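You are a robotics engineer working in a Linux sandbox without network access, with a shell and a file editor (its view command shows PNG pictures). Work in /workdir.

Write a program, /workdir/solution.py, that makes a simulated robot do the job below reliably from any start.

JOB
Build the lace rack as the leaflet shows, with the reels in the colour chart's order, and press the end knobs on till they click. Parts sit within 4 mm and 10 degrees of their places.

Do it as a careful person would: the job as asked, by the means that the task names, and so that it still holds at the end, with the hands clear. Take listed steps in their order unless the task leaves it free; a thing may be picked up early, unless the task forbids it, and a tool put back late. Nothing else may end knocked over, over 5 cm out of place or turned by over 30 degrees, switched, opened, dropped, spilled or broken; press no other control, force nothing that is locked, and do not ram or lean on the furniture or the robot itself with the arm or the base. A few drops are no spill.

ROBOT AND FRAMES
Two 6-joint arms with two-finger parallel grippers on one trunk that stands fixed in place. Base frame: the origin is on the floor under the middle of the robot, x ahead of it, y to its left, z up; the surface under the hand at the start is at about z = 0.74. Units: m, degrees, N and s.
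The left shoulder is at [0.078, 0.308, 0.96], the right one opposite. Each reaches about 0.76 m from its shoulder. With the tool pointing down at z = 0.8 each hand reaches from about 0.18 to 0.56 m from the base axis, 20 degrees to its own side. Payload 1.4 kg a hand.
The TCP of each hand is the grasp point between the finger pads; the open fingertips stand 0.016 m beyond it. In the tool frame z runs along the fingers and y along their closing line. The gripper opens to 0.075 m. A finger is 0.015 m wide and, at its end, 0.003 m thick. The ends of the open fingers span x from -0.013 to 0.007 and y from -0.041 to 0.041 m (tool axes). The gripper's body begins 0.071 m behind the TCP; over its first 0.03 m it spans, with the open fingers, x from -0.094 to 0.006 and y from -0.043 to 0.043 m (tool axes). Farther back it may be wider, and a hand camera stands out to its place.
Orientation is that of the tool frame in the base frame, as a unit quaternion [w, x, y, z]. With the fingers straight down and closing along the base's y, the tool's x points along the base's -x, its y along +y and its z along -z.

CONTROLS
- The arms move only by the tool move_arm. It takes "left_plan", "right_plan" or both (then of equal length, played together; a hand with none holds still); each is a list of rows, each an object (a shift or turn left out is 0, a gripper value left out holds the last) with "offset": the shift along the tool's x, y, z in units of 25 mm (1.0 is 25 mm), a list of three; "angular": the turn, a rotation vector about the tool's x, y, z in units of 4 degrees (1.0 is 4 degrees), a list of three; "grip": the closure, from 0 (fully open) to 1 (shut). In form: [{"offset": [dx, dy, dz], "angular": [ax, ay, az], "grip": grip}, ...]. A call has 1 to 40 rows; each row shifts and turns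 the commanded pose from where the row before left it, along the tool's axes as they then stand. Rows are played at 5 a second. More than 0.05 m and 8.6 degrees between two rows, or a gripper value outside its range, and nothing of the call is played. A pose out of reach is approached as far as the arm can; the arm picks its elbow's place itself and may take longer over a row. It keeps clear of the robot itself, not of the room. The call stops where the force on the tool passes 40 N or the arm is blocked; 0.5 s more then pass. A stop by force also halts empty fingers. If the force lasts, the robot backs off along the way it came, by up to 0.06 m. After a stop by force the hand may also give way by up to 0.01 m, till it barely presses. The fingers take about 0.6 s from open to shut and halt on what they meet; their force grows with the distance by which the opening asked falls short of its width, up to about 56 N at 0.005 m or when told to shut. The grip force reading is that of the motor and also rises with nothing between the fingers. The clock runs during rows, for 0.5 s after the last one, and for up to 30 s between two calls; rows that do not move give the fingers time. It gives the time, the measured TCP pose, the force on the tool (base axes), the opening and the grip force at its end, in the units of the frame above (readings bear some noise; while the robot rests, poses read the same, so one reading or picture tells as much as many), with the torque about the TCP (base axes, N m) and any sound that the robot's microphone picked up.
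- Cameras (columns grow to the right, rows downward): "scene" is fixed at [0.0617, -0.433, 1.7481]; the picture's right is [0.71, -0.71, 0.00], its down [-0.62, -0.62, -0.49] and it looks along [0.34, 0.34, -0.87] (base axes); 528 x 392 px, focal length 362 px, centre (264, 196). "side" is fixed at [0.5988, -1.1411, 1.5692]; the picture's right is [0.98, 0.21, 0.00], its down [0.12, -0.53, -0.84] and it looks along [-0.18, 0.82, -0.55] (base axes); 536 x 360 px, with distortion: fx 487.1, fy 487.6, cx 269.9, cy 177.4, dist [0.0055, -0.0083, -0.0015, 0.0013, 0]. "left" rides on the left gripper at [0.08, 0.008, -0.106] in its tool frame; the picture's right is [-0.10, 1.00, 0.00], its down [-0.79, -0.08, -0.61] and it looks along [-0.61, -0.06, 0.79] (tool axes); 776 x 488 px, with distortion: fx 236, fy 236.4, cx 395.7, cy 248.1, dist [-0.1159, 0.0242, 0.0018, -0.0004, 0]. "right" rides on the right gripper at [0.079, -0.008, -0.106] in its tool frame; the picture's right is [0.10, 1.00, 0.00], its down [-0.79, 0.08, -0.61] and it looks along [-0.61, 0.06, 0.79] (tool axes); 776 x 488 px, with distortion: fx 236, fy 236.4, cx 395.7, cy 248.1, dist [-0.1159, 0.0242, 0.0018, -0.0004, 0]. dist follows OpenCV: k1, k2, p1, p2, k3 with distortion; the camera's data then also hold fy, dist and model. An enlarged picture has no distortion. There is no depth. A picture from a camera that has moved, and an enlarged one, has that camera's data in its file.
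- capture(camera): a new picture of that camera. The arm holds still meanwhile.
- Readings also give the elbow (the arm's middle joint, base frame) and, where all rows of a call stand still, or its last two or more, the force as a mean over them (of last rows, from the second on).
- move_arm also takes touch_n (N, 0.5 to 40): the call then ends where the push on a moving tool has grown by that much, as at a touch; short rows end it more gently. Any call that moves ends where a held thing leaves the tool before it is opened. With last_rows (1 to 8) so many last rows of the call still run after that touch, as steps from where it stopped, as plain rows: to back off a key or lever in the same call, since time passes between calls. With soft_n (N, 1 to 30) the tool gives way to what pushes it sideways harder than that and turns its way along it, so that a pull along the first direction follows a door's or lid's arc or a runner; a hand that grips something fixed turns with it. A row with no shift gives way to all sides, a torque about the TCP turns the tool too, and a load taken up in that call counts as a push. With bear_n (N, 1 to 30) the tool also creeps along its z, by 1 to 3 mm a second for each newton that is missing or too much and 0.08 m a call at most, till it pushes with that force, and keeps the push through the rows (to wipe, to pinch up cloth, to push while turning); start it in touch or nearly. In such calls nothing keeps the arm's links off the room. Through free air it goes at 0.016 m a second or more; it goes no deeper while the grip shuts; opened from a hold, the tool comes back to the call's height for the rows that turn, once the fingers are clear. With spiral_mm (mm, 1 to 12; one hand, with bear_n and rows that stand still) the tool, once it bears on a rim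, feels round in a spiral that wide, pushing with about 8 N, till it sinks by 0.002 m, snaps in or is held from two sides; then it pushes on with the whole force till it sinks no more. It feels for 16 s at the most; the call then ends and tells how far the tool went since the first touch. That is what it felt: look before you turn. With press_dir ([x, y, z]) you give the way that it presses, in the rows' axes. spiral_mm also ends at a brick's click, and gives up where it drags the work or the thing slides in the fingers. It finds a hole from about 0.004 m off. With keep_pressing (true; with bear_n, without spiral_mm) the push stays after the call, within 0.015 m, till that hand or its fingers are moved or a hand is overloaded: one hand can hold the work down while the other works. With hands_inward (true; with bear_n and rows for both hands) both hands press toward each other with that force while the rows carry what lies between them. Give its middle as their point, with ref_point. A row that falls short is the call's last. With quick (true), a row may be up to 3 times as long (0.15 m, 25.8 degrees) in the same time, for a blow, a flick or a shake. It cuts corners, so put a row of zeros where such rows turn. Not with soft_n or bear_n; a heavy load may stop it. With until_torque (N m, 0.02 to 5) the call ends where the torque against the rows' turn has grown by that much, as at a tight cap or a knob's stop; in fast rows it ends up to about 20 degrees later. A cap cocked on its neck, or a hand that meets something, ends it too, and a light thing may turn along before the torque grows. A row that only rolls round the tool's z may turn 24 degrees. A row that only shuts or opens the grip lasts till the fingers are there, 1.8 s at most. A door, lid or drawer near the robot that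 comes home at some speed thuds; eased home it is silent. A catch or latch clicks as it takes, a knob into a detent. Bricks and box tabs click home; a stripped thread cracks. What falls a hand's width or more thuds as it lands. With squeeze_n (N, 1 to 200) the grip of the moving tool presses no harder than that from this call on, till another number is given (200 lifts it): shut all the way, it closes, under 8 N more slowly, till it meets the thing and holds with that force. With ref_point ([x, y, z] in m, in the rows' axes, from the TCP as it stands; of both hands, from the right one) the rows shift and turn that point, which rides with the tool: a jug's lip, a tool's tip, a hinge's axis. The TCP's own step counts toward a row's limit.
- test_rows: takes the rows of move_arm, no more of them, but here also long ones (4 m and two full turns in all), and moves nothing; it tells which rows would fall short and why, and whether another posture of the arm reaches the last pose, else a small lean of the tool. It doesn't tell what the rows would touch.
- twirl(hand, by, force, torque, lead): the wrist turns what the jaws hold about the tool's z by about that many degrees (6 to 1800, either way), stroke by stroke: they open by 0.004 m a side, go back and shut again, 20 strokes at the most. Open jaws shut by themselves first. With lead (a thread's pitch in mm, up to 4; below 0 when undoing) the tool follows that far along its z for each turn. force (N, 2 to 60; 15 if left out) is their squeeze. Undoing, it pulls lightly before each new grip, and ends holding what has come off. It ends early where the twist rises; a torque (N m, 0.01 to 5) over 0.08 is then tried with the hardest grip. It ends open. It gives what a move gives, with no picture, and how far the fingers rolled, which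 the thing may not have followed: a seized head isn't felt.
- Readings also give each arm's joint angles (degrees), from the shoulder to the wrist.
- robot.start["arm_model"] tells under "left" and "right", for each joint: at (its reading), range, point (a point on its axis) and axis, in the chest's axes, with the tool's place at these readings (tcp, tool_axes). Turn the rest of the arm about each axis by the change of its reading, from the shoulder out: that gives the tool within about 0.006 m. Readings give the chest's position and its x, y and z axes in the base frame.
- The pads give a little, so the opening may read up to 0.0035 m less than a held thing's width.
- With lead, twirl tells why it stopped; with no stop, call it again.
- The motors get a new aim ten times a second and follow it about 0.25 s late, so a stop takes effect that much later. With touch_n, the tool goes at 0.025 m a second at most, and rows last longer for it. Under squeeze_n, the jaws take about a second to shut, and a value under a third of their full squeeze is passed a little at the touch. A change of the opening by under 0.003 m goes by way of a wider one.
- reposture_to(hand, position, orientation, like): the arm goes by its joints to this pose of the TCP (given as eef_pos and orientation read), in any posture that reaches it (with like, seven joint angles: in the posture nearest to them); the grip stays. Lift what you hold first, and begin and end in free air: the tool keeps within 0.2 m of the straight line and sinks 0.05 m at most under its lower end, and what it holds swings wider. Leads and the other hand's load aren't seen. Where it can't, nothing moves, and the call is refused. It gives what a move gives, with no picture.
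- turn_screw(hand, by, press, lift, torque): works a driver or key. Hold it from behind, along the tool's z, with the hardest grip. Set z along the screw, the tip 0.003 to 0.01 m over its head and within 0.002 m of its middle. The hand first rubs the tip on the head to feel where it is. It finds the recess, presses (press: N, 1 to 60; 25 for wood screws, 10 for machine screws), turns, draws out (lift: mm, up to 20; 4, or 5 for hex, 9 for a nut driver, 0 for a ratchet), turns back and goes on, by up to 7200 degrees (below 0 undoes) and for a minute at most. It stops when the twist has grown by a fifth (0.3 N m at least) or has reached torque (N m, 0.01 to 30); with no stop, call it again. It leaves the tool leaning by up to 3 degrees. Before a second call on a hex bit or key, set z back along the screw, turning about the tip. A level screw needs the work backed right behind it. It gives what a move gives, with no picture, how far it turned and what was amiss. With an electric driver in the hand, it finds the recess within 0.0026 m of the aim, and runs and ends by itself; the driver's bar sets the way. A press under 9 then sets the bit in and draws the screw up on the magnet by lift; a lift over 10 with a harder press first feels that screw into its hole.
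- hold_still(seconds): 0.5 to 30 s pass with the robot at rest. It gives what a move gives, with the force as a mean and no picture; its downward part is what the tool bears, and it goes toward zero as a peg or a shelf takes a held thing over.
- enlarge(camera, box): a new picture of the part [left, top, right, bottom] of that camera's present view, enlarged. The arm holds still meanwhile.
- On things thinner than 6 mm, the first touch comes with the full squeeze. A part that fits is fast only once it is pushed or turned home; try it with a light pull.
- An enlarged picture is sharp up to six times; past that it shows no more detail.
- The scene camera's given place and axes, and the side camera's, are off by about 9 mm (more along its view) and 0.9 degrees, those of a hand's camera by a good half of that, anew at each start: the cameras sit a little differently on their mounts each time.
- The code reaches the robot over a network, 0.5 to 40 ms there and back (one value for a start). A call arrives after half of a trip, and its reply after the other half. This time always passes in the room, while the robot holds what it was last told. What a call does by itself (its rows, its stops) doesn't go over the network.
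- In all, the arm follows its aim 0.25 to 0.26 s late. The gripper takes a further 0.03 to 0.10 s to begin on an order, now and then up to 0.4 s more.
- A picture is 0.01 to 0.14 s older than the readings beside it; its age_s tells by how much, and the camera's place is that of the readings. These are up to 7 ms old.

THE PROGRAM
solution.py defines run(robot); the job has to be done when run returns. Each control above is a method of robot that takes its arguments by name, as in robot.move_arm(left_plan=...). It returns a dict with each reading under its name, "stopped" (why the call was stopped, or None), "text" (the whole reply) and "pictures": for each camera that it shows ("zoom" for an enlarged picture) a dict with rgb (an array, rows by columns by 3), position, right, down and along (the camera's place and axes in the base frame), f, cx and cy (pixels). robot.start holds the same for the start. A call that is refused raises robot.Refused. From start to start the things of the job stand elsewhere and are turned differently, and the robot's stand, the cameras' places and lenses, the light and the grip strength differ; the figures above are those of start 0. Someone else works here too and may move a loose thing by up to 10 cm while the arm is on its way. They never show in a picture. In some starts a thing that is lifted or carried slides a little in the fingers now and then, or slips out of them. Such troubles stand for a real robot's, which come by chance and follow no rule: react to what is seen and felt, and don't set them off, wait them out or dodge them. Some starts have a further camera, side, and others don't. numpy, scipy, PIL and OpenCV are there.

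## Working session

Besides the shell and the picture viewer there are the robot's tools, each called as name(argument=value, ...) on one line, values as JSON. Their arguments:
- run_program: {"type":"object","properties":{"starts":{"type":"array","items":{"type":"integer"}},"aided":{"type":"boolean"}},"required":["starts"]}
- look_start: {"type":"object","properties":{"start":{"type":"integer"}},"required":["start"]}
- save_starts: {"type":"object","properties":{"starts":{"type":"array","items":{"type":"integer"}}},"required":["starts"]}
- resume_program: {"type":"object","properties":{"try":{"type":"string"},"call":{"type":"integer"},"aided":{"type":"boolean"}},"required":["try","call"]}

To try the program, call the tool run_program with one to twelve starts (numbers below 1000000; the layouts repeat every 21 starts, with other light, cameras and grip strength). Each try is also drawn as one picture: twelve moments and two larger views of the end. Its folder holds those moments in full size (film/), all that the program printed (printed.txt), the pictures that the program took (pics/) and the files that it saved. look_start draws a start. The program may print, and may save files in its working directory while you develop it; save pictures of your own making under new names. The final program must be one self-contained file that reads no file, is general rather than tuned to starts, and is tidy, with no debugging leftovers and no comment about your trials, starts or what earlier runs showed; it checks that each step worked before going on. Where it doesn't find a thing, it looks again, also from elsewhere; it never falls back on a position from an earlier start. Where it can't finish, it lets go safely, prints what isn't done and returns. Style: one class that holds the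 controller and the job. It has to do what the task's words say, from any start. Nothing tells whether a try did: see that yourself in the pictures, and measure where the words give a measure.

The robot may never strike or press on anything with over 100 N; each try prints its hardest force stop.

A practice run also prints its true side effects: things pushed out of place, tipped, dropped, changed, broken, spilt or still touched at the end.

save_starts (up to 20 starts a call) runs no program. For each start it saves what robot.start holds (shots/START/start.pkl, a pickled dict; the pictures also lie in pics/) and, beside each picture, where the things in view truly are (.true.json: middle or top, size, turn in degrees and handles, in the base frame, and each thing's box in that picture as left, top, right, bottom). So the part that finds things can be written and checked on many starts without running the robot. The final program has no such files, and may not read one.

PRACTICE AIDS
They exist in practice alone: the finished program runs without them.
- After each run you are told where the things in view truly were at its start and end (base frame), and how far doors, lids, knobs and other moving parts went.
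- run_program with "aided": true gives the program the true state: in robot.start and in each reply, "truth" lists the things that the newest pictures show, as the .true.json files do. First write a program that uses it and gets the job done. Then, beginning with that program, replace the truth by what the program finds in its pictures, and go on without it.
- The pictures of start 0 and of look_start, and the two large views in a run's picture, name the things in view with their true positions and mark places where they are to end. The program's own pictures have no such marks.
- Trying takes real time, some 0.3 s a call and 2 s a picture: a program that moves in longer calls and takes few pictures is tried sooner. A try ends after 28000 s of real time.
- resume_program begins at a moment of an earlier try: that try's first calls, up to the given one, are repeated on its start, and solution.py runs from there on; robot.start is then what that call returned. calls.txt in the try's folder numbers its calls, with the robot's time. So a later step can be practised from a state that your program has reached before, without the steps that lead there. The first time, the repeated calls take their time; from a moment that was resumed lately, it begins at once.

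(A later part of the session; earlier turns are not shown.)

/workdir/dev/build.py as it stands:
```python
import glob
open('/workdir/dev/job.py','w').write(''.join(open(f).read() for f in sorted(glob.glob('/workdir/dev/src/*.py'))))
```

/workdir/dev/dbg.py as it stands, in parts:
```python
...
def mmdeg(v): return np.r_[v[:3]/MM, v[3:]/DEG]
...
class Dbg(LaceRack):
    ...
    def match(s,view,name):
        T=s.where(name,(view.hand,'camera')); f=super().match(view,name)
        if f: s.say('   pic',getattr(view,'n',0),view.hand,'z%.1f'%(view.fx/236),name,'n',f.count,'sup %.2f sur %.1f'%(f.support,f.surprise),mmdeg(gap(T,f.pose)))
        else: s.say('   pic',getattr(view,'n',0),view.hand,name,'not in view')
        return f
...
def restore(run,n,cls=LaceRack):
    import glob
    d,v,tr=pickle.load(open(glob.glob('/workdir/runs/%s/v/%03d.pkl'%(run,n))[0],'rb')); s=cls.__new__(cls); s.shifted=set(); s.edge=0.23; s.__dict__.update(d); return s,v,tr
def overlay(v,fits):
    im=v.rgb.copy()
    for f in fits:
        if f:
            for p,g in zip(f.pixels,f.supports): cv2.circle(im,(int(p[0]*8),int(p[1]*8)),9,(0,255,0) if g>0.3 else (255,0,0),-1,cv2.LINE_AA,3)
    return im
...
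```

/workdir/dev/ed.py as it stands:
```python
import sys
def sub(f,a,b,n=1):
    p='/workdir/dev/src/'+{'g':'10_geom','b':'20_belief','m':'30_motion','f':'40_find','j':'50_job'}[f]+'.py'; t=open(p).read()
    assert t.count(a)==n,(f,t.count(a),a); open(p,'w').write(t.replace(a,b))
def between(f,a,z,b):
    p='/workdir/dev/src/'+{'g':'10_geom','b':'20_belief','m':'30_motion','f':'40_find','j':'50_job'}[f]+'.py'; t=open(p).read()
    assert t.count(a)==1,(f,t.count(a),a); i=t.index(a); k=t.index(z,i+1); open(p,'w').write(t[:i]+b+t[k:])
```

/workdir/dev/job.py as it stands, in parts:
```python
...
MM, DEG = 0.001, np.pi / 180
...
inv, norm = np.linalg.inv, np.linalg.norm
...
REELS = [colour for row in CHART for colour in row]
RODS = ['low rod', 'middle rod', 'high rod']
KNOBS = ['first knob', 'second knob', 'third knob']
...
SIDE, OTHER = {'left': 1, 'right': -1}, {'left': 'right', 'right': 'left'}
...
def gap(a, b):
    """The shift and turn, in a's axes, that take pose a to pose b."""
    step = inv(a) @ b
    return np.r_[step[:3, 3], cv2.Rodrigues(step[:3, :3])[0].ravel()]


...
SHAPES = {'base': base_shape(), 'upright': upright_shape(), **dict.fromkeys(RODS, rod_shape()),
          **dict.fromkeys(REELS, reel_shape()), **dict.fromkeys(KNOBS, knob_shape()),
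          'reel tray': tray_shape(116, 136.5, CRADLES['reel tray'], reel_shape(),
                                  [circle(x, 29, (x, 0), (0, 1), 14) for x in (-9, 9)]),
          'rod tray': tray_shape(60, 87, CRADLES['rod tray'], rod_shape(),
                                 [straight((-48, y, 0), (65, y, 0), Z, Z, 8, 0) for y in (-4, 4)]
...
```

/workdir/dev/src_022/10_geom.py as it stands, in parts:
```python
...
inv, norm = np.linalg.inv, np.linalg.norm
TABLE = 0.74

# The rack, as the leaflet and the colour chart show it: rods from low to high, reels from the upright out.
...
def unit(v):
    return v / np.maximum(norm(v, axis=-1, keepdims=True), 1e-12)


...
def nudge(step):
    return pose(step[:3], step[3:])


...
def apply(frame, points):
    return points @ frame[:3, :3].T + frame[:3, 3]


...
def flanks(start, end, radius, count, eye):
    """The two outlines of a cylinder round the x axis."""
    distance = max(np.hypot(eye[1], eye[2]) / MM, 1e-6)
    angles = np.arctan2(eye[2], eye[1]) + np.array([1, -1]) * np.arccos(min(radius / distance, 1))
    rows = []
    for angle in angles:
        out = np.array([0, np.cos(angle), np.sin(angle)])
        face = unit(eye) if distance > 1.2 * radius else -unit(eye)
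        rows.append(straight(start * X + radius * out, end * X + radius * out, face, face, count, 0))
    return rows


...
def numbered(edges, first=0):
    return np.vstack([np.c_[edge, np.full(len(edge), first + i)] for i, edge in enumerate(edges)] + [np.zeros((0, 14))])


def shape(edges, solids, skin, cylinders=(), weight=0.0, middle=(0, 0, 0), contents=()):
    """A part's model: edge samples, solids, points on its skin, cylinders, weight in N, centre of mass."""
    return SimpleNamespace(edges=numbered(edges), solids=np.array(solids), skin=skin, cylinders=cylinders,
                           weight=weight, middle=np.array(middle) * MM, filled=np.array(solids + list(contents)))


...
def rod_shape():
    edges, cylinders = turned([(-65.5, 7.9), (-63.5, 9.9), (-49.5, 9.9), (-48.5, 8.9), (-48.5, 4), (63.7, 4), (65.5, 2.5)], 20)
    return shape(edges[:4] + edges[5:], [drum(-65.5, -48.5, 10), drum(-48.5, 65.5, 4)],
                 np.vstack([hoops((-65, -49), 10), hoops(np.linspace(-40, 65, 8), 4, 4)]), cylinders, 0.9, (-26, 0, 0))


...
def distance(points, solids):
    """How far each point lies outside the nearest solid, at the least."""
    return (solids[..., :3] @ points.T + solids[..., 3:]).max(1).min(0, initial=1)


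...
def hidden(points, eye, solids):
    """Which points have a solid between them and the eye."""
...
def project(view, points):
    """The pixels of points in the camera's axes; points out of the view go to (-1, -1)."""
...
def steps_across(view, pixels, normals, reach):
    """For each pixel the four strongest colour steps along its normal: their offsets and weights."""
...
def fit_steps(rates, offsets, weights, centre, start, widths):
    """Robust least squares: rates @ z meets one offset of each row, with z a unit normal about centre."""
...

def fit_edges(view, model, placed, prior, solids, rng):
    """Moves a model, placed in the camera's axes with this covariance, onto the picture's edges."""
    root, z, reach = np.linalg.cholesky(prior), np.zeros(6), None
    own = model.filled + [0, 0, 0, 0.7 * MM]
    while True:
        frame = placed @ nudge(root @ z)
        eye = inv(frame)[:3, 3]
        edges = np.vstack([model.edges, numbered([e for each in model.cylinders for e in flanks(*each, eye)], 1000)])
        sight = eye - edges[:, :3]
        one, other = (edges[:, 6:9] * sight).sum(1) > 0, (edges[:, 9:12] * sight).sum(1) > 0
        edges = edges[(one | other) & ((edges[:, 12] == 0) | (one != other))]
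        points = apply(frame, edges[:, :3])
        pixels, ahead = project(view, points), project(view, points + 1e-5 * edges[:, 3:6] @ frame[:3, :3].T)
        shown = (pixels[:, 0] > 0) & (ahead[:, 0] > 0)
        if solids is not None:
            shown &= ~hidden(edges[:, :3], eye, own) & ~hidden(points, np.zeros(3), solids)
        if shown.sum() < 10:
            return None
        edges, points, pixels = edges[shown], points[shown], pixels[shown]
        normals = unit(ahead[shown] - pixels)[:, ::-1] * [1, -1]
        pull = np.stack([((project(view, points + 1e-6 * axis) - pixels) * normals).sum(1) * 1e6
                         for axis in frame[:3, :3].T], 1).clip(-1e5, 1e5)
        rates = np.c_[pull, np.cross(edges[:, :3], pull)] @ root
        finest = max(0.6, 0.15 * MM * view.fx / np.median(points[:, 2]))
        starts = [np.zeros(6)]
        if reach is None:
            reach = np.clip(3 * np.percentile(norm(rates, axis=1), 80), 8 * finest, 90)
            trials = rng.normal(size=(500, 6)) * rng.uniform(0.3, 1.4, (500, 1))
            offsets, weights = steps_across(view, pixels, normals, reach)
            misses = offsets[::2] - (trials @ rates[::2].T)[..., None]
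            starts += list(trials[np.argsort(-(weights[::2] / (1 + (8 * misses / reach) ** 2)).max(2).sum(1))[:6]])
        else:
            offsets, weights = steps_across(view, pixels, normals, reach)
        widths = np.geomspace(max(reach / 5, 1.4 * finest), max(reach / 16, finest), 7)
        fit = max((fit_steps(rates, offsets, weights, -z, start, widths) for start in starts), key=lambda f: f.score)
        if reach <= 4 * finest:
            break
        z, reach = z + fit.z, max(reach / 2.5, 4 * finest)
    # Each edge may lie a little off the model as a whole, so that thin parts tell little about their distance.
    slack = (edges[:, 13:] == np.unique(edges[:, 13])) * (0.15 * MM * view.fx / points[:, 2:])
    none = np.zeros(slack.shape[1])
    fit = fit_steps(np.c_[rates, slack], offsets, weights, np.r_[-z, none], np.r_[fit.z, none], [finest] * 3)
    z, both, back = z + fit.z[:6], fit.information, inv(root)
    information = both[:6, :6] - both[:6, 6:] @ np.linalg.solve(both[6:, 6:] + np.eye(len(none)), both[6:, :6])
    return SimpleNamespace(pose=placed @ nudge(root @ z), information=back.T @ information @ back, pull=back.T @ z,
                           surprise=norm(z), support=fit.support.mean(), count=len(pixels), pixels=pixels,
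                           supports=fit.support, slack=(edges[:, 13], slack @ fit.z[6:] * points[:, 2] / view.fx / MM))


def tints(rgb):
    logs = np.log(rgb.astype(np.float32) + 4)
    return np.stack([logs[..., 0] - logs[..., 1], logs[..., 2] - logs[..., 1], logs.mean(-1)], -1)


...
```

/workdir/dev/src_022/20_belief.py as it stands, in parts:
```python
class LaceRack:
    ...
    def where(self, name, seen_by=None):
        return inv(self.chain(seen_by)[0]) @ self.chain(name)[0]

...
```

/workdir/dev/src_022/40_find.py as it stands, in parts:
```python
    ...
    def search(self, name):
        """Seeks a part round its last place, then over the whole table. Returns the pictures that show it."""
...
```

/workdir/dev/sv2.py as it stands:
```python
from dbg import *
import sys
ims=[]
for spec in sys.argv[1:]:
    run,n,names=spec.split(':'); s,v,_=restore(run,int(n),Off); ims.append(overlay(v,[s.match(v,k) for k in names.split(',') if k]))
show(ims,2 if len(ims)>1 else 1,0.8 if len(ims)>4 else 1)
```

View /workdir/pics/m.png

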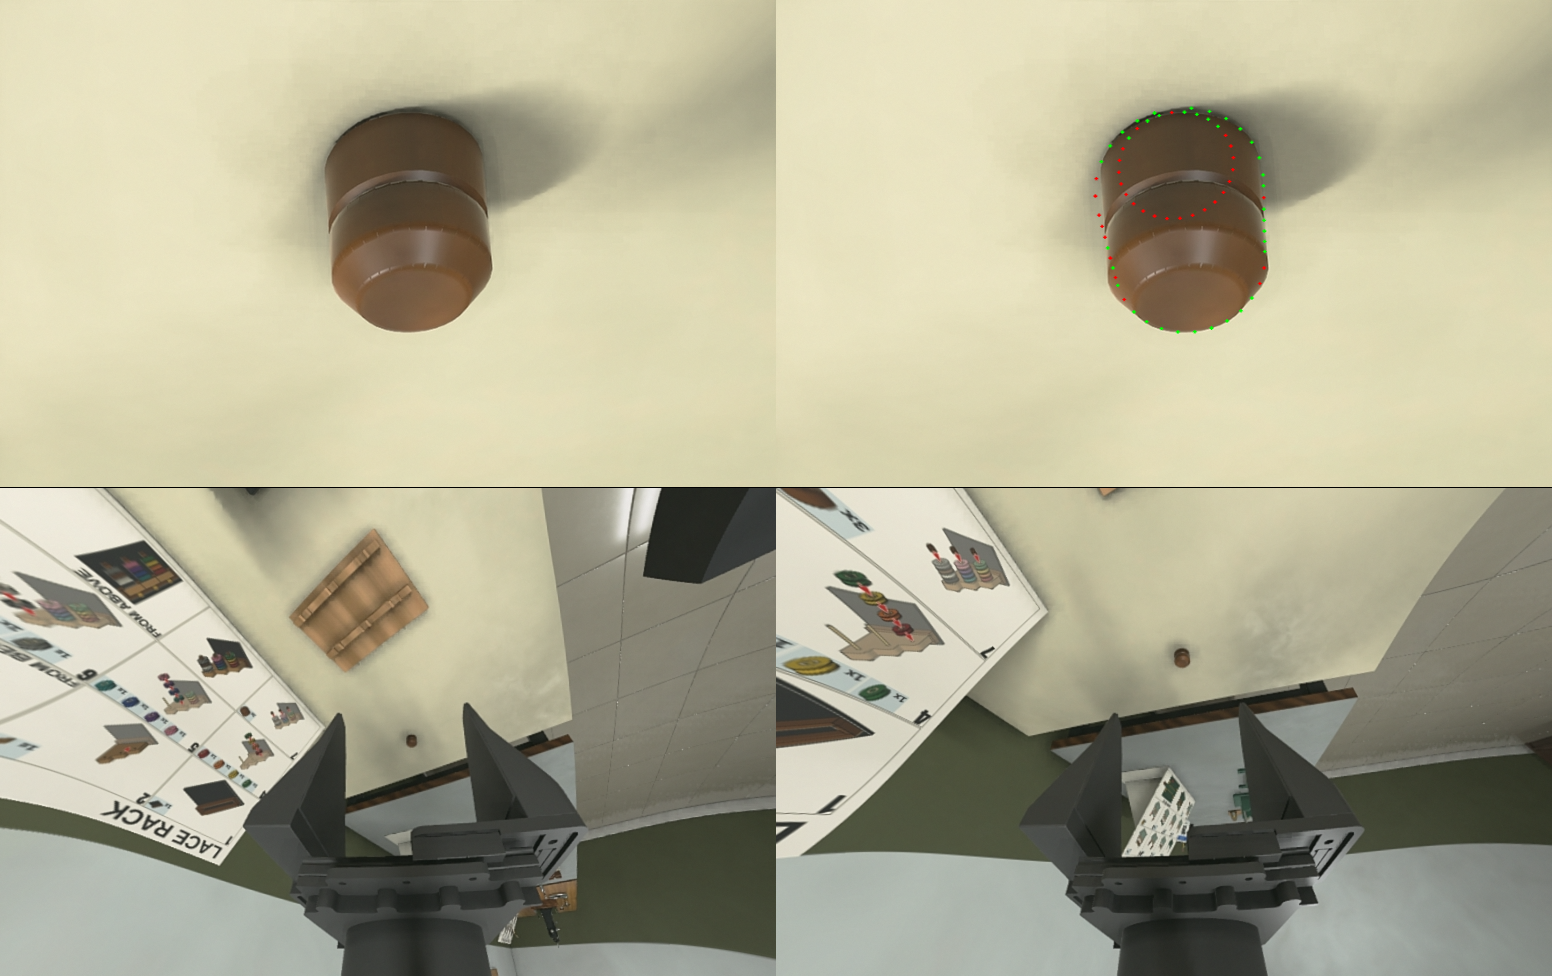

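```bash
cd /workdir/dev; cat > e1.py <<'EOF'
from ed import *
sub('g',"""        face = unit(eye) if distance > 1.2 * radius else -unit(eye)
""","""        face = out + 0.1 * unit(eye) * np.sign(distance - 1.2 * radius)
""")
between('g','def fit_edges(','def tints(','''def fit_edges(view, model, placed, prior, solids, rng):
    """Moves a model, placed in the camera's axes with this covariance, onto the picture's edges.

    A seventh unknown is how much thicker the part looks than its model, so that this is not taken for nearness.
    """
    root, z, reach = np.linalg.cholesky(prior), np.zeros(7), None
    own = model.filled + [0, 0, 0, 0.7 * MM]
    while True:
        frame = placed @ nudge(root @ z[:6])
        eye = inv(frame)[:3, 3]
        edges = np.vstack([model.edges, numbered([e for each in model.cylinders for e in flanks(*each, eye)], 1000)])
        sight = eye - edges[:, :3]
        one, other = (edges[:, 6:9] * sight).sum(1) > 0, (edges[:, 9:12] * sight).sum(1) > 0
        edges = edges[(one | other) & ((edges[:, 12] == 0) | (one != other))]
        swell = unit(edges[:, 6:9] + edges[:, 9:12]) * SWELL
        points = apply(frame, edges[:, :3] + z[6] * swell)
        pixels, ahead = project(view, points), project(view, points + 1e-5 * edges[:, 3:6] @ frame[:3, :3].T)
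        shown = (pixels[:, 0] > 0) & (ahead[:, 0] > 0)
        if solids is not None:
            shown &= ~hidden(edges[:, :3], eye, own) & ~hidden(apply(frame, edges[:, :3]), np.zeros(3), solids)
        if shown.sum() < 10:
            return None
        edges, points, pixels = edges[shown], points[shown], pixels[shown]
        normals = unit(ahead[shown] - pixels)[:, ::-1] * [1, -1]
        pull = np.stack([((project(view, points + 1e-6 * axis) - pixels) * normals).sum(1) * 1e6
                         for axis in frame[:3, :3].T], 1).clip(-1e5, 1e5)
        rates = np.c_[np.c_[pull, np.cross(edges[:, :3], pull)] @ root, (pull * swell[shown]).sum(1)]
        finest = max(0.6, 0.15 * MM * view.fx / np.median(points[:, 2]))
        starts = [np.zeros(7)]
        if reach is None:
            reach = np.clip(3 * np.percentile(norm(rates, axis=1), 80), 8 * finest, 90)
            trials = rng.normal(size=(500, 7)) * rng.uniform(0.3, 1.4, (500, 1))
            offsets, weights = steps_across(view, pixels, normals, reach)
            misses = offsets[::2] - (trials @ rates[::2].T)[..., None]
            starts += list(trials[np.argsort(-(weights[::2] / (1 + (8 * misses / reach) ** 2)).max(2).sum(1))[:6]])
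        else:
            offsets, weights = steps_across(view, pixels, normals, reach)
        widths = np.geomspace(max(reach / 5, 1.4 * finest), max(reach / 16, finest), 7)
        fit = max((fit_steps(rates, offsets, weights, -z, start, widths) for start in starts), key=lambda f: f.score)
        if reach <= 4 * finest:
            break
        z, reach = z + fit.z, max(reach / 2.5, 4 * finest)
    # Each edge may lie a little off the model as a whole, so that thin parts tell little about their distance.
    slack = (edges[:, 13:] == np.unique(edges[:, 13])) * (0.15 * MM * view.fx / points[:, 2:])
    none = np.zeros(slack.shape[1])
    fit = fit_steps(np.c_[rates, slack], offsets, weights, np.r_[-z, none], np.r_[fit.z, none], [finest] * 3)
    fat = (z[6] + fit.z[6]) * SWELL / MM
    z, both, back = (z + fit.z[:7])[:6], fit.information, inv(root)
    information = both[:6, :6] - both[:6, 6:] @ np.linalg.solve(both[6:, 6:] + np.eye(len(none) + 1), both[6:, :6])
    return SimpleNamespace(pose=placed @ nudge(root @ z), information=back.T @ information @ back, pull=back.T @ z,
                           surprise=norm(z), support=fit.support.mean(), count=len(pixels),
                           debug=(pixels, fit.support, edges[:, 13], slack @ fit.z[7:] * points[:, 2] / view.fx / MM, fat))


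''')
sub('g',"TABLE = 0.74\n","TABLE, SWELL = 0.74, 0.4 * MM\n")
EOF
python3 e1.py; python3 build.py
sed -i 's/zip(f.pixels,f.supports)/zip(*f.debug[:2])/; s/%(f.support,f.surprise),mmdeg/%(f.support,f.surprise),"fat %.2f"%f.debug[4],mmdeg/' dbg.py
cat > a4.py <<'EOF'
# refit logged (picture, part) pairs; print fat statistics by kind
from dbg import *
import re,sys,collections
rng=np.random.default_rng(0); out=collections.defaultdict(list)
for run in sorted(glob.glob('/workdir/runs/022_*')):
    L=open(run+'/trace.txt').read().splitlines(); run=run.split('/')[-1]; P={}
    for l in L:
        m=re.search(r'pic (\d+) (\w+) z(\S+) (.*) n (\d+) sup (\S+) sur (\S+)',l)
        if m and int(m.group(1))>22 and float(m.group(6))>0.5 and m.group(4) in SHAPES: P.setdefault((int(m.group(1)),m.group(4)),m)
    K=list(P); 
    for i in rng.permutation(len(K))[:70]:
        n,name=K[i]; s,v,_=restore(run,n)
        if name not in s.known: continue
        f=s.match(v,name)
        if not f or f.support<0.5: continue
        kind='rod' if name in RODS else 'reel' if name in REELS else 'knob' if name in KNOBS else name
        par=s.parent[name]; how='own' if par==v.hand else 'other' if par in SIDE else 'rack' if par in RODS+['upright','base'] else 'table'
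        out[kind,how].append((f.debug[4],f.support,float(P[K[i]].group(6))))
for k in sorted(out):
    a=np.array(out[k]); print(k,len(a),'fat pct',np.percentile(a[:,0],[5,25,50,75,95]).round(2).tolist(),'sup %.2f was %.2f'%tuple(a[:,1:].mean(0)))
EOF
time python3 a4.py
```

```text
('base', 'table') 118 fat pct [-0.41, -0.16, -0.06, 0.07, 0.22] sup 0.80 was 0.78
('knob', 'other') 4 fat pct [-0.09, -0.01, 0.11, 0.2, 0.2] sup 0.70 was 0.72
('knob', 'own') 33 fat pct [-0.14, 0.02, 0.12, 0.14, 0.26] sup 0.70 was 0.69
('knob', 'rack') 2 fat pct [-0.05, -0.01, 0.05, 0.11, 0.16] sup 0.84 was 0.82
('knob', 'table') 25 fat pct [-0.02, 0.04, 0.06, 0.14, 0.31] sup 0.76 was 0.75
('reel', 'other') 23 fat pct [-0.24, -0.17, -0.15, -0.12, 0.0] sup 0.65 was 0.64
('reel', 'own') 61 fat pct [-0.09, -0.02, 0.01, 0.02, 0.05] sup 0.83 was 0.83
('reel', 'rack') 55 fat pct [-0.44, -0.08, -0.01, 0.07, 0.19] sup 0.67 was 0.65
('reel', 'table') 39 fat pct [-0.11, -0.05, 0.01, 0.04, 0.09] sup 0.84 was 0.83
('rod', 'other') 20 fat pct [-0.43, -0.3, -0.22, -0.13, -0.06] sup 0.75 was 0.70
('rod', 'own') 70 fat pct [-0.42, -0.16, -0.1, -0.04, 0.05] sup 0.80 was 0.77
('rod', 'rack') 133 fat pct [-0.23, -0.13, -0.06, 0.02, 0.13] sup 0.77 was 0.76
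('rod', 'table') 20 fat pct [-1.18, -0.74, -0.09, 0.01, 0.08] sup 0.70 was 0.75
('upright', 'other') 10 fat pct [-0.03, 0.01, 0.06, 0.21, 0.32] sup 0.70 was 0.70
('upright', 'own') 11 fat pct [0.03, 0.05, 0.06, 0.07, 0.09] sup 0.89 was 0.88
('upright', 'rack') 183 fat pct [-0.23, -0.1, -0.03, 0.03, 0.2] sup 0.75 was 0.74
('upright', 'table') 8 fat pct [-0.09, -0.07, -0.05, -0.02, 0.04] sup 0.85 was 0.85
real	1m7.162s
user	0m57.562s
sys	0m4.651s
```

```bash
cd /workdir/dev; cat > a5.py <<'EOF'
# rods in the tray: refit several times
from dbg import *
import re,sys,collections
for run in sorted(glob.glob('/workdir/runs/022_*')):
    L=open(run+'/trace.txt').read().splitlines(); run=run.split('/')[-1]; P={}
    for l in L:
        m=re.search(r'pic (\d+) (\w+) z(\S+) (\w+ rod) n (\d+) sup (\S+) sur (\S+)',l)
        if m and float(m.group(3))>1: P.setdefault((int(m.group(1)),m.group(4)),[]).append(m.group(6))
    for (n,name),old in P.items():
        s,v,_=restore(run,n)
        if name not in s.known or s.parent[name] not in ('rod tray',None): continue
        F=[s.match(v,name) for _ in range(3)]
        print(run[9:],n,name[:3],old,'|',' '.join('%.2f/%.1f/%+.2f'%(f.support,f.surprise,f.debug[4]) for f in F if f),mmdeg(gap(s.where(name,(v.hand,'camera')),F[0].pose)))
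EOF
python3 a5.py
```

```text
126 31 low ['0.80', '0.30', '0.80'] | 0.80/1.7/-0.06 0.80/1.7/-0.06 0.80/1.7/-0.06 [-2.2 -3.7 -1.6 -0.  -0.2  0.1]
126 32 low ['0.74'] | 0.76/0.4/-0.13 0.76/0.4/-0.13 0.76/0.4/-0.13 [-0.   0.3 -0.3 -0.  -0.  -0. ]
126 43 mid ['0.78', '0.28', '0.78'] | 0.63/0.6/-0.80 0.63/0.6/-0.81 0.63/0.7/-0.79 [-1.5  0.5 -0.4  0.   0.   0.2]
126 44 mid ['0.76'] | 0.76/2.1/-0.05 0.76/2.1/-0.05 0.76/2.1/-0.05 [ 2.4  0.3 -0.4 -0.  -0.1 -0.1]
126 61 hig ['0.38', '0.29', '0.80'] | 0.51/1.1/-0.72 0.64/1.0/-0.72 0.46/1.2/-0.62 [-1.5 -0.4 -1.5 -0.  -0.   0.7]
126 62 hig ['0.77'] | 0.77/0.4/-0.00 0.77/0.4/+0.00 0.77/0.4/+0.00 [ 0.   0.5 -0.1 -0.  -0.   0. ]
127 31 low ['0.74', '0.51', '0.74'] | 0.75/0.8/-0.12 0.75/0.8/-0.12 0.75/0.8/-0.12 [-0.7  1.8  0.2  0.   0.1  0.7]
127 32 low ['0.73'] | 0.74/0.6/-0.05 0.74/0.6/-0.05 0.74/0.6/-0.05 [-0.4  0.8  0.   0.   0.   0.1]
127 43 mid ['0.70', '0.25', '0.70'] | 0.60/1.1/-1.15 0.60/1.1/-1.15 0.60/1.1/-1.15 [-0.5  2.2  0.4  0.1  0.   0.6]
127 44 mid ['0.76'] | 0.76/0.4/+0.00 0.76/0.4/+0.00 0.76/0.4/+0.00 [0.2 0.3 0.2 0.  0.1 0. ]
127 61 hig ['0.71', '0.31', '0.37', '0.72'] | 0.41/2.1/-0.20 0.41/2.1/-0.19 0.41/2.1/-0.20 [-2.1  3.1  0.   0.1  0.1  2.1]
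127 62 hig ['0.78'] | 0.78/0.5/+0.01 0.78/0.5/+0.01 0.78/0.5/+0.01 [ 0.2 -0.   0.3  0.   0.2  0.1]
128 31 low ['0.32', '0.81'] | 0.61/1.4/-1.18 0.32/1.3/-0.35 0.32/1.3/-0.35 [-4.2  1.2 -0.7  0.   0.1 -0.3]
128 32 low ['0.82', '0.58', '0.81'] | 0.82/0.5/+0.02 0.82/0.5/+0.02 0.82/0.5/+0.02 [ 1.5  0.2 -1.1 -0.  -0.1 -0.2]
128 33 low ['0.84'] | 0.84/0.3/-0.02 0.84/0.3/-0.02 0.84/0.3/-0.02 [ 0.   0.1 -0.3 -0.   0.1 -0.1]
128 44 mid ['0.42', '0.78'] | 0.55/0.6/-1.19 0.55/0.6/-1.19 0.55/0.7/-1.21 [ 1.1 -0.1  0.3 -0.   0.  -0.7]
128 45 mid ['0.82', '0.53', '0.82'] | 0.82/0.8/+0.02 0.82/0.8/+0.02 0.82/0.8/+0.02 [-2.5 -0.6 -1.4 -0.  -0.1  0.1]
128 46 mid ['0.79'] | 0.60/1.7/+0.03 0.80/2.5/-0.00 0.80/2.5/-0.00 [ 1.3  1.3  0.1 -0.  -0.1  0.2]
128 57 hig ['0.31', '0.79'] | 0.39/0.8/+0.29 0.39/0.8/+0.29 0.50/1.6/-1.10 [ 0.2 -2.  -0.1 -0.  -0.2  0.4]
128 58 hig ['0.82', '0.49', '0.82'] | 0.82/0.9/-0.02 0.81/0.9/-0.02 0.81/0.9/-0.02 [-2.8  0.5 -1.   0.   0.1  0.2]
128 59 hig ['0.79'] | 0.78/2.0/-0.02 0.79/2.0/-0.01 0.79/2.0/-0.01 [-2.3  0.7 -0.2  0.   0.1  0.2]
128 103 hig ['0.78'] | 0.78/0.3/-0.11 0.78/0.3/-0.10 0.78/0.3/-0.11 [-0.7 -0.6 -0.  -0.   0.  -0.3]
128 104 hig ['0.77', '0.37', '0.76'] | 0.76/1.5/-0.01 0.76/1.5/-0.01 0.76/1.5/-0.01 [ 2.2 -0.8 -0.4 -0.  -0.1 -0.3]
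128 105 hig ['0.75'] | 0.76/0.7/+0.02 0.76/0.7/+0.02 0.76/0.7/+0.02 [ 0.6  0.5 -0.1  0.   0.  -0.1]
130 34 low ['0.76', '0.45', '0.77'] | 0.77/1.1/-0.14 0.77/1.1/-0.14 0.77/1.1/-0.14 [-1.8 -2.4 -0.7 -0.1  0.   0. ]
130 35 low ['0.71'] | 0.78/1.0/-0.87 0.72/0.8/+0.05 0.73/0.8/+0.05 [ 1.1  0.3  0.1 -0.  -0.   0.1]
130 48 mid ['0.79', '0.24', '0.79'] | 0.78/0.7/-0.75 0.78/0.7/-0.76 0.78/0.7/-0.75 [-1.6 -0.6  0.2 -0.   0.1 -0.2]
130 49 mid ['0.69'] | 0.68/0.9/-0.03 0.68/0.9/-0.03 0.68/0.9/-0.03 [-0.1 -0.3  0.1  0.   0.1  0.3]
130 60 hig ['0.74', '0.28', '0.74'] | 0.74/0.8/-0.92 0.74/0.8/-0.92 0.74/0.8/-0.92 [-1.1 -1.2  0.7 -0.   0.2  0.2]
130 61 hig ['0.69'] | 0.71/2.1/-0.07 0.70/2.1/-0.07 0.70/2.0/-0.07 [ 2.   1.1  0.1 -0.   0.2 -0.3]
131 34 low ['0.54', '0.62'] | 0.58/1.6/-0.00 0.61/1.6/-0.02 0.60/1.6/-0.02 [-5.4  2.   1.3 -0.   0.2 -0.6]
131 35 low ['0.81', '0.60', '0.81'] | 0.81/1.4/-0.06 0.81/1.4/-0.06 0.81/1.4/-0.06 [ 5.5 -3.3 -0.7 -0.1  0.1  0.1]
131 36 low ['0.79'] | 0.80/0.8/+0.04 0.80/0.8/+0.04 0.80/0.8/+0.04 [ 0.2  0.7 -2.  -0.  -0.   0.1]
131 49 mid ['0.31', '0.64'] | 0.47/2.4/+0.29 0.46/2.5/+0.29 0.62/1.9/-1.25 [-8.4 -2.6  0.9 -0.2  0.2  0.1]
131 50 mid ['0.81', '0.52', '0.81'] | 0.82/0.8/-0.04 0.82/0.8/-0.04 0.82/0.8/-0.04 [ 0.2 -1.3 -2.4 -0.  -0.2  0.1]
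131 51 mid ['0.82'] | 0.81/2.1/-0.01 0.81/2.1/-0.01 0.81/2.1/-0.01 [-2.2 -0.5  0.8  0.   0.1  0.2]
131 62 hig ['0.32', '0.73'] | 0.32/1.6/+0.60 0.31/1.7/+0.60 0.33/1.6/+0.60 [-3.9 -1.1  1.  -0.1  0.1  1.7]
131 63 hig ['0.76', '0.48', '0.76'] | 0.77/0.6/-0.05 0.77/0.6/-0.05 0.77/0.6/-0.05 [ 1.1 -1.1 -1.6 -0.  -0.1  0.2]
131 64 hig ['0.78'] | 0.69/0.8/-0.69 0.69/0.8/-0.69 0.69/0.8/-0.68 [ 0.7  0.6 -0.2 -0.   0.2  0. ]
131 109 hig ['0.65'] | 0.64/0.8/-0.05 0.64/0.8/-0.05 0.64/0.8/-0.05 [1.  0.4 0.9 0.  0.1 0. ]
131 110 hig ['0.71', '0.44', '0.70'] | 0.66/1.9/-0.66 0.67/1.9/-0.66 0.67/1.9/-0.66 [ 3.2  0.6 -0.5  0.  -0.2 -0.2]
131 111 hig ['0.79'] | 0.79/0.7/+0.03 0.79/0.7/+0.03 0.79/0.7/+0.03 [ 0.5 -0.1 -0.2 -0.   0.  -0.2]
132 31 low ['0.70', '0.23', '0.69'] | 0.71/1.1/-0.72 0.71/1.1/-0.72 0.71/1.1/-0.72 [-1.9 -2.1 -0.9 -0.  -0.   0.4]
132 32 low ['0.75'] | 0.70/0.9/-0.80 0.75/0.6/+0.08 0.75/0.6/+0.08 [ 1.1  0.3  0.  -0.   0.1 -0. ]
132 43 mid ['0.53', '0.26', '0.53', '0.53'] | 0.69/0.5/-0.83 0.69/0.5/-0.83 0.69/0.5/-0.83 [-0.8 -0.2 -0.7 -0.  -0.   0. ]
132 44 mid ['0.55'] | 0.38/1.6/+0.27 0.48/2.9/-0.76 0.58/3.1/+0.25 [ 1.4  1.  -1.1 -0.  -0.1  0.1]
132 61 hig ['0.77', '0.44', '0.78'] | 0.79/0.6/-0.98 0.79/0.6/-0.98 0.79/0.6/-0.98 [-0.6 -0.9 -0.7 -0.1  0.1  0.2]
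132 62 hig ['0.65'] | 0.65/1.9/+0.07 0.64/2.0/+0.06 0.64/2.0/+0.06 [ 1.2  1.7 -2.1 -0.1 -0.2 -0.3]
133 32 low ['0.55', '0.30', '0.79'] | 0.78/1.1/-0.07 0.78/1.1/-0.07 0.78/1.1/-0.07 [-2.7 -1.  -1.1  0.  -0.  -0. ]
133 33 low ['0.76'] | 0.77/0.3/-0.05 0.77/0.3/-0.05 0.77/0.3/-0.05 [-0.1  0.3  0.   0.   0.  -0.1]
133 44 mid ['0.70', '0.56', '0.69'] | 0.73/0.6/-0.88 0.75/0.6/-0.87 0.72/0.6/-0.87 [-1.2  0.9 -0.3  0.  -0.1  0. ]
133 45 mid ['0.76'] | 0.77/0.6/-0.04 0.77/0.6/-0.04 0.77/0.6/-0.04 [-0.2  0.5 -0.5 -0.  -0.  -0. ]
133 70 hig ['0.75', '0.58', '0.75'] | 0.75/1.1/-0.89 0.75/1.1/-0.89 0.75/1.1/-0.89 [-0.8  1.4 -0.7  0.  -0.1  1.1]
133 71 hig ['0.80'] | 0.80/0.5/-0.06 0.80/0.5/-0.06 0.80/0.5/-0.06 [-0.   0.5 -0.3 -0.  -0.   0.1]
134 36 low ['0.37', '0.26', '0.56'] | 0.68/2.7/-0.76 0.71/2.8/-0.70 0.57/2.3/-0.65 [ 2.1 -8.1 -0.3 -0.2 -0.1 -0.3]
134 37 low ['0.58'] | 0.58/0.8/-0.82 0.56/1.0/-0.82 0.58/0.9/-0.82 [-0.8  0.5  0.5  0.   0.1 -0. ]
134 48 mid ['0.34', '0.30', '0.71'] | 0.59/1.8/-0.69 0.61/1.8/-0.68 0.60/1.8/-0.69 [ 4.6 -1.5  0.  -0.  -0.1 -0.4]
134 49 mid ['0.68'] | 0.60/2.5/-0.72 0.61/2.5/-0.72 0.60/2.4/-0.70 [ 3.   0.2 -0.2  0.  -0.1 -0. ]
134 60 hig ['0.71', '0.51', '0.71'] | 0.61/1.4/-0.70 0.61/1.4/-0.70 0.60/1.4/-0.70 [ 3.1  1.6  0.2  0.1 -0.  -0.7]
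134 61 hig ['0.64'] | 0.64/2.8/-0.61 0.65/2.8/-0.62 0.64/2.8/-0.62 [ 3.   0.7 -1.4 -0.  -0.  -0.2]
135 36 low ['0.86', '0.43', '0.86'] | 0.62/1.2/-0.72 0.62/1.2/-0.72 0.62/1.2/-0.72 [-1.2 -1.4  1.4 -0.1  0.3  0.9]
135 37 low ['0.83'] | 0.83/0.5/-0.03 0.83/0.5/-0.03 0.83/0.5/-0.03 [ 0.3  0.2 -0.2  0.   0.  -0.2]
135 62 mid ['0.47', '0.30', '0.48', '0.86'] | 0.51/2.0/+0.28 0.51/2.0/+0.29 0.51/2.0/+0.29 [-1.   3.6 -0.1  0.1  0.1  1.8]
135 63 mid ['0.83'] | 0.82/0.4/-0.06 0.82/0.4/-0.06 0.82/0.4/-0.06 [ 0.5  0.2 -0.2  0.   0.1 -0.1]
135 94 hig ['0.49', '0.30', '0.49', '0.48'] | 0.51/1.7/+0.11 0.51/1.7/+0.14 0.51/1.7/+0.12 [-1.   2.3 -1.4  0.  -0.1  1.7]
135 95 hig ['0.76'] | 0.74/2.5/-0.12 0.74/2.5/-0.12 0.74/2.5/-0.12 [-0.  -0.1 -0.3 -0.  -0.2 -0.9]
136 34 low ['0.44', '0.32', '0.36', '0.77'] | 0.77/2.0/-0.07 0.77/2.0/-0.07 0.77/2.0/-0.07 [ 0.  -3.7 -2.7 -0.  -0.2 -0. ]
136 35 low ['0.71'] | 0.70/0.6/-0.01 0.70/0.6/-0.01 0.70/0.6/-0.01 [ 0.3  0.6  0.1 -0.   0.3  0. ]
136 46 mid ['0.78', '0.31', '0.78'] | 0.73/0.9/-0.74 0.73/0.9/-0.74 0.72/0.9/-0.74 [ 0.1 -2.1 -0.7 -0.1  0.  -0. ]
136 47 mid ['0.70'] | 0.72/0.6/+0.05 0.72/0.6/+0.05 0.72/0.6/+0.05 [ 0.2  0.7 -0.3 -0.   0.1  0. ]
136 58 hig ['0.79', '0.27', '0.43', '0.43'] | 0.79/1.8/-0.83 0.71/1.7/-0.84 0.79/1.8/-0.82 [ 0.5 -3.6 -2.  -0.2 -0.1 -0.2]
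137 34 low ['0.80', '0.54', '0.80'] | 0.80/1.6/-0.05 0.80/1.6/-0.06 0.80/1.6/-0.06 [-1.6 -2.9 -2.1 -0.1 -0.1 -0. ]
137 35 low ['0.78'] | 0.79/0.8/-0.11 0.79/0.8/-0.11 0.79/0.8/-0.11 [-0.1  0.4 -0.9 -0.  -0.   0.1]
137 46 mid ['0.77', '0.27', '0.77'] | 0.77/1.2/-0.06 0.77/1.2/-0.06 0.77/1.2/-0.06 [-1.4 -0.7 -1.7 -0.  -0.2 -0. ]
137 47 mid ['0.70'] | 0.70/0.6/-0.10 0.70/0.6/-0.10 0.70/0.6/-0.10 [ 0.4  0.2 -0.5 -0.  -0.   0. ]
137 58 hig ['0.76', '0.56', '0.76'] | 0.76/1.4/-0.01 0.76/1.4/-0.01 0.76/1.4/-0.01 [-1.  -1.2 -2.1 -0.1 -0.2  0.1]
137 59 hig ['0.68'] | 0.70/0.7/-0.09 0.70/0.7/-0.09 0.70/0.7/-0.09 [ 0.5  0.1 -0.8 -0.  -0.  -0. ]
138 39 low ['0.70', '0.34', '0.70'] | 0.71/1.2/-0.10 0.71/1.2/-0.09 0.71/1.2/-0.09 [-1.  -2.7 -1.4 -0.1 -0.1  0.3]
138 40 low ['0.65'] | 0.66/0.2/+0.01 0.66/0.2/+0.01 0.66/0.2/+0.01 [-0.1 -0.2 -0.3  0.   0.1  0. ]
138 51 mid ['0.72', '0.30', '0.72'] | 0.76/0.4/-0.10 0.76/0.4/-0.10 0.76/0.3/-0.10 [-0.9 -0.2 -0.1 -0.   0.1 -0.1]
138 52 mid ['0.73'] | 0.72/0.8/+0.01 0.72/0.8/+0.01 0.72/0.8/+0.01 [ 0.1  0.4 -0.6 -0.  -0.1  0.3]
138 63 hig ['0.67', '0.35', '0.68'] | 0.74/0.4/-0.31 0.74/0.4/-0.31 0.74/0.4/-0.32 [-0.2 -0.6 -0.5 -0.  -0.   0.4]
138 64 hig ['0.66'] | 0.66/2.5/-0.05 0.66/2.5/-0.05 0.66/2.5/-0.05 [ 2.3  0.5 -2.4 -0.1 -0.3  0. ]
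```

```bash
cd /workdir/dev; python3 sv2.py "022_start136:58:" "022_start136:58:high rod" "022_start135:94:" "022_start135:94:high rod" && echo ok
```

```text
   pic 58 left z2.7 high rod n 61 sup 0.79 sur 1.8 fat -0.83 [ 0.5 -3.6 -2.  -0.2 -0.1 -0.2]
   pic 94 left z2.6 high rod n 55 sup 0.51 sur 1.7 fat 0.11 [-1.   2.3 -1.4  0.  -0.1  1.7]
ok
```

View /workdir/pics/m.png

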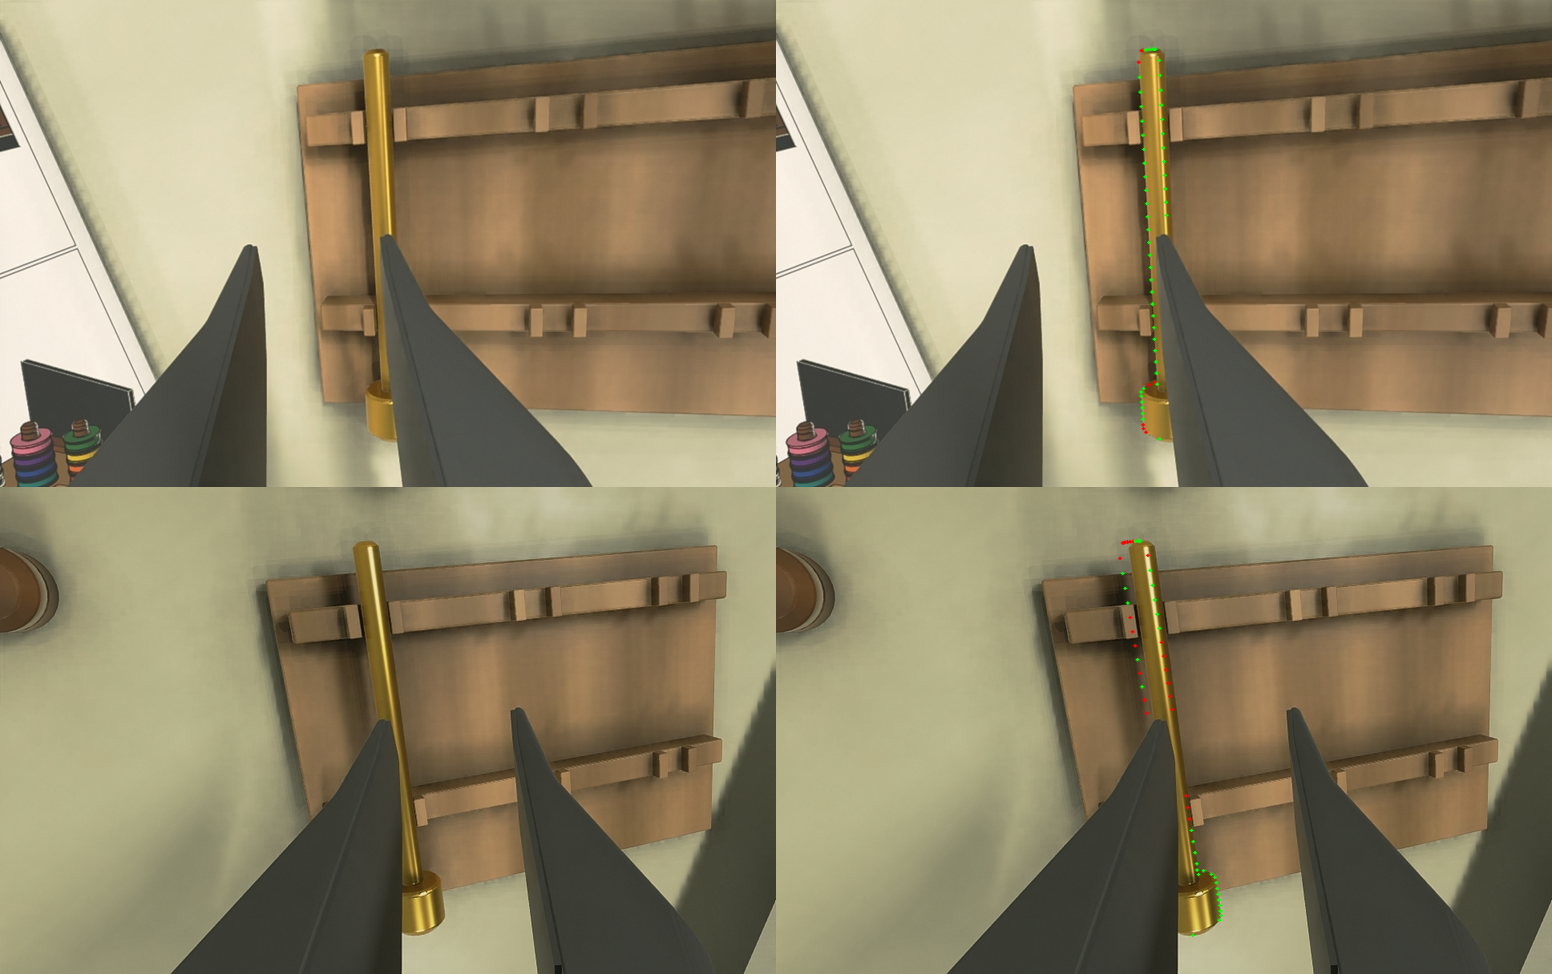

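```bash
cd /workdir/dev; cat > e1.py <<'EOF'
from ed import *
between('g',"        starts = [np.zeros(7)]\n","        widths = np.geomspace",'''        reach = reach or np.clip(3 * np.percentile(norm(rates, axis=1), 80), 8 * finest, 90)
        offsets, weights = steps_across(view, pixels, normals, reach)
        trials = rng.normal(size=(500, 7)) * rng.uniform(0.3, 1.4, (500, 1))
        trials *= np.minimum(1, rng.uniform(0.2, 0.9, (500, 1)) * reach / np.abs(trials @ rates.T).max(1, keepdims=True))
        misses = offsets[::2] - (trials @ rates[::2].T)[..., None]
        starts = [np.zeros(7), *trials[np.argsort(-(weights[::2] / (1 + (8 * misses / reach) ** 2)).max(2).sum(1))[:6]]]
''')
sub('g',"TABLE, SWELL = 0.74, 0.4 * MM\n","TABLE, SWELL = 0.74, 0.15 * MM\n")
sub('g',"""    slack = (edges[:, 13:] == np.unique(edges[:, 13])) * (0.15 * MM * view.fx / points[:, 2:])
""","""    slack = np.c_[2 * rates[:, 6], (edges[:, 13:] == np.unique(edges[:, 13])) * (SWELL * view.fx / points[:, 2:])]
""")
sub('g',"fat = (z[6] + fit.z[6]) * SWELL","fat = (z[6] + fit.z[6] + 2 * fit.z[7]) * SWELL")
sub('g',"(-48.5, 4), (63.7, 4), (65.5, 2.5)], 20)","(-48.5, 3.9), (63.7, 3.9),\n                               (65.5, 2.5)], 20)")
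EOF
python3 e1.py; python3 build.py; time python3 a5.py | cut -c1-110 > /tmp/a5.txt; awk '{print}' /tmp/a5.txt | grep -E "\| (0\.[0-5]|.* 0\.[0-5].\/)|-0\.[5-9][0-9] "; wc -l /tmp/a5.txt
```

```text
128 31 low ['0.32', '0.81'] | 0.53/2.0/+0.06 0.45/2.1/-0.20 0.46/2.1/-0.19 [-5.3  2.3 -1.4  0.1 -0.  -0. ]
128 44 mid ['0.42', '0.78'] | 0.49/0.6/-0.05 0.49/0.6/-0.04 0.47/1.3/+0.06 [ 0.1  1.1  0.4  0.  -0.  -0.5]
128 46 mid ['0.79'] | 0.53/2.2/+0.09 0.78/2.5/+0.05 0.53/2.2/+0.09 [ 2.2  1.4 -0.6 -0.  -0.1  0.1]
128 57 hig ['0.31', '0.79'] | 0.34/0.9/+0.12 0.36/0.8/+0.24 0.37/0.8/+0.29 [ 0.4 -1.6  0.6 -0.   0.   0.8]
131 34 low ['0.54', '0.62'] | 0.59/1.6/+0.08 0.59/1.6/+0.08 0.59/1.6/+0.08 [-5.5  2.   1.3 -0.   0.2 -0.6]
131 49 mid ['0.31', '0.64'] | 0.37/1.1/+0.11 0.39/1.1/+0.03 0.39/1.0/+0.02 [-2.6 -2.5 -0.7 -0.1 -0.1  0.2]
131 62 hig ['0.32', '0.73'] | 0.36/0.9/-0.02 0.36/0.9/-0.04 0.35/0.9/-0.03 [-3.2  0.4  0.2 -0.   0.1  0.2]
132 44 mid ['0.55'] | 0.54/2.9/+0.29 0.40/2.3/-0.23 0.41/2.2/-0.18 [ 1.4  0.1 -1.2 -0.   0.1 -0.9]
134 36 low ['0.37', '0.26', '0.56'] | 0.56/2.4/-0.50 0.72/3.5/-0.54 0.52/0.6/-0.57 [-6.9 -1.4 -2.4  0.   0.1 -
83 /tmp/a5.txt
real	0m26.288s
user	0m24.646s
sys	0m1.328s
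grep: warning: stray \ before /
```

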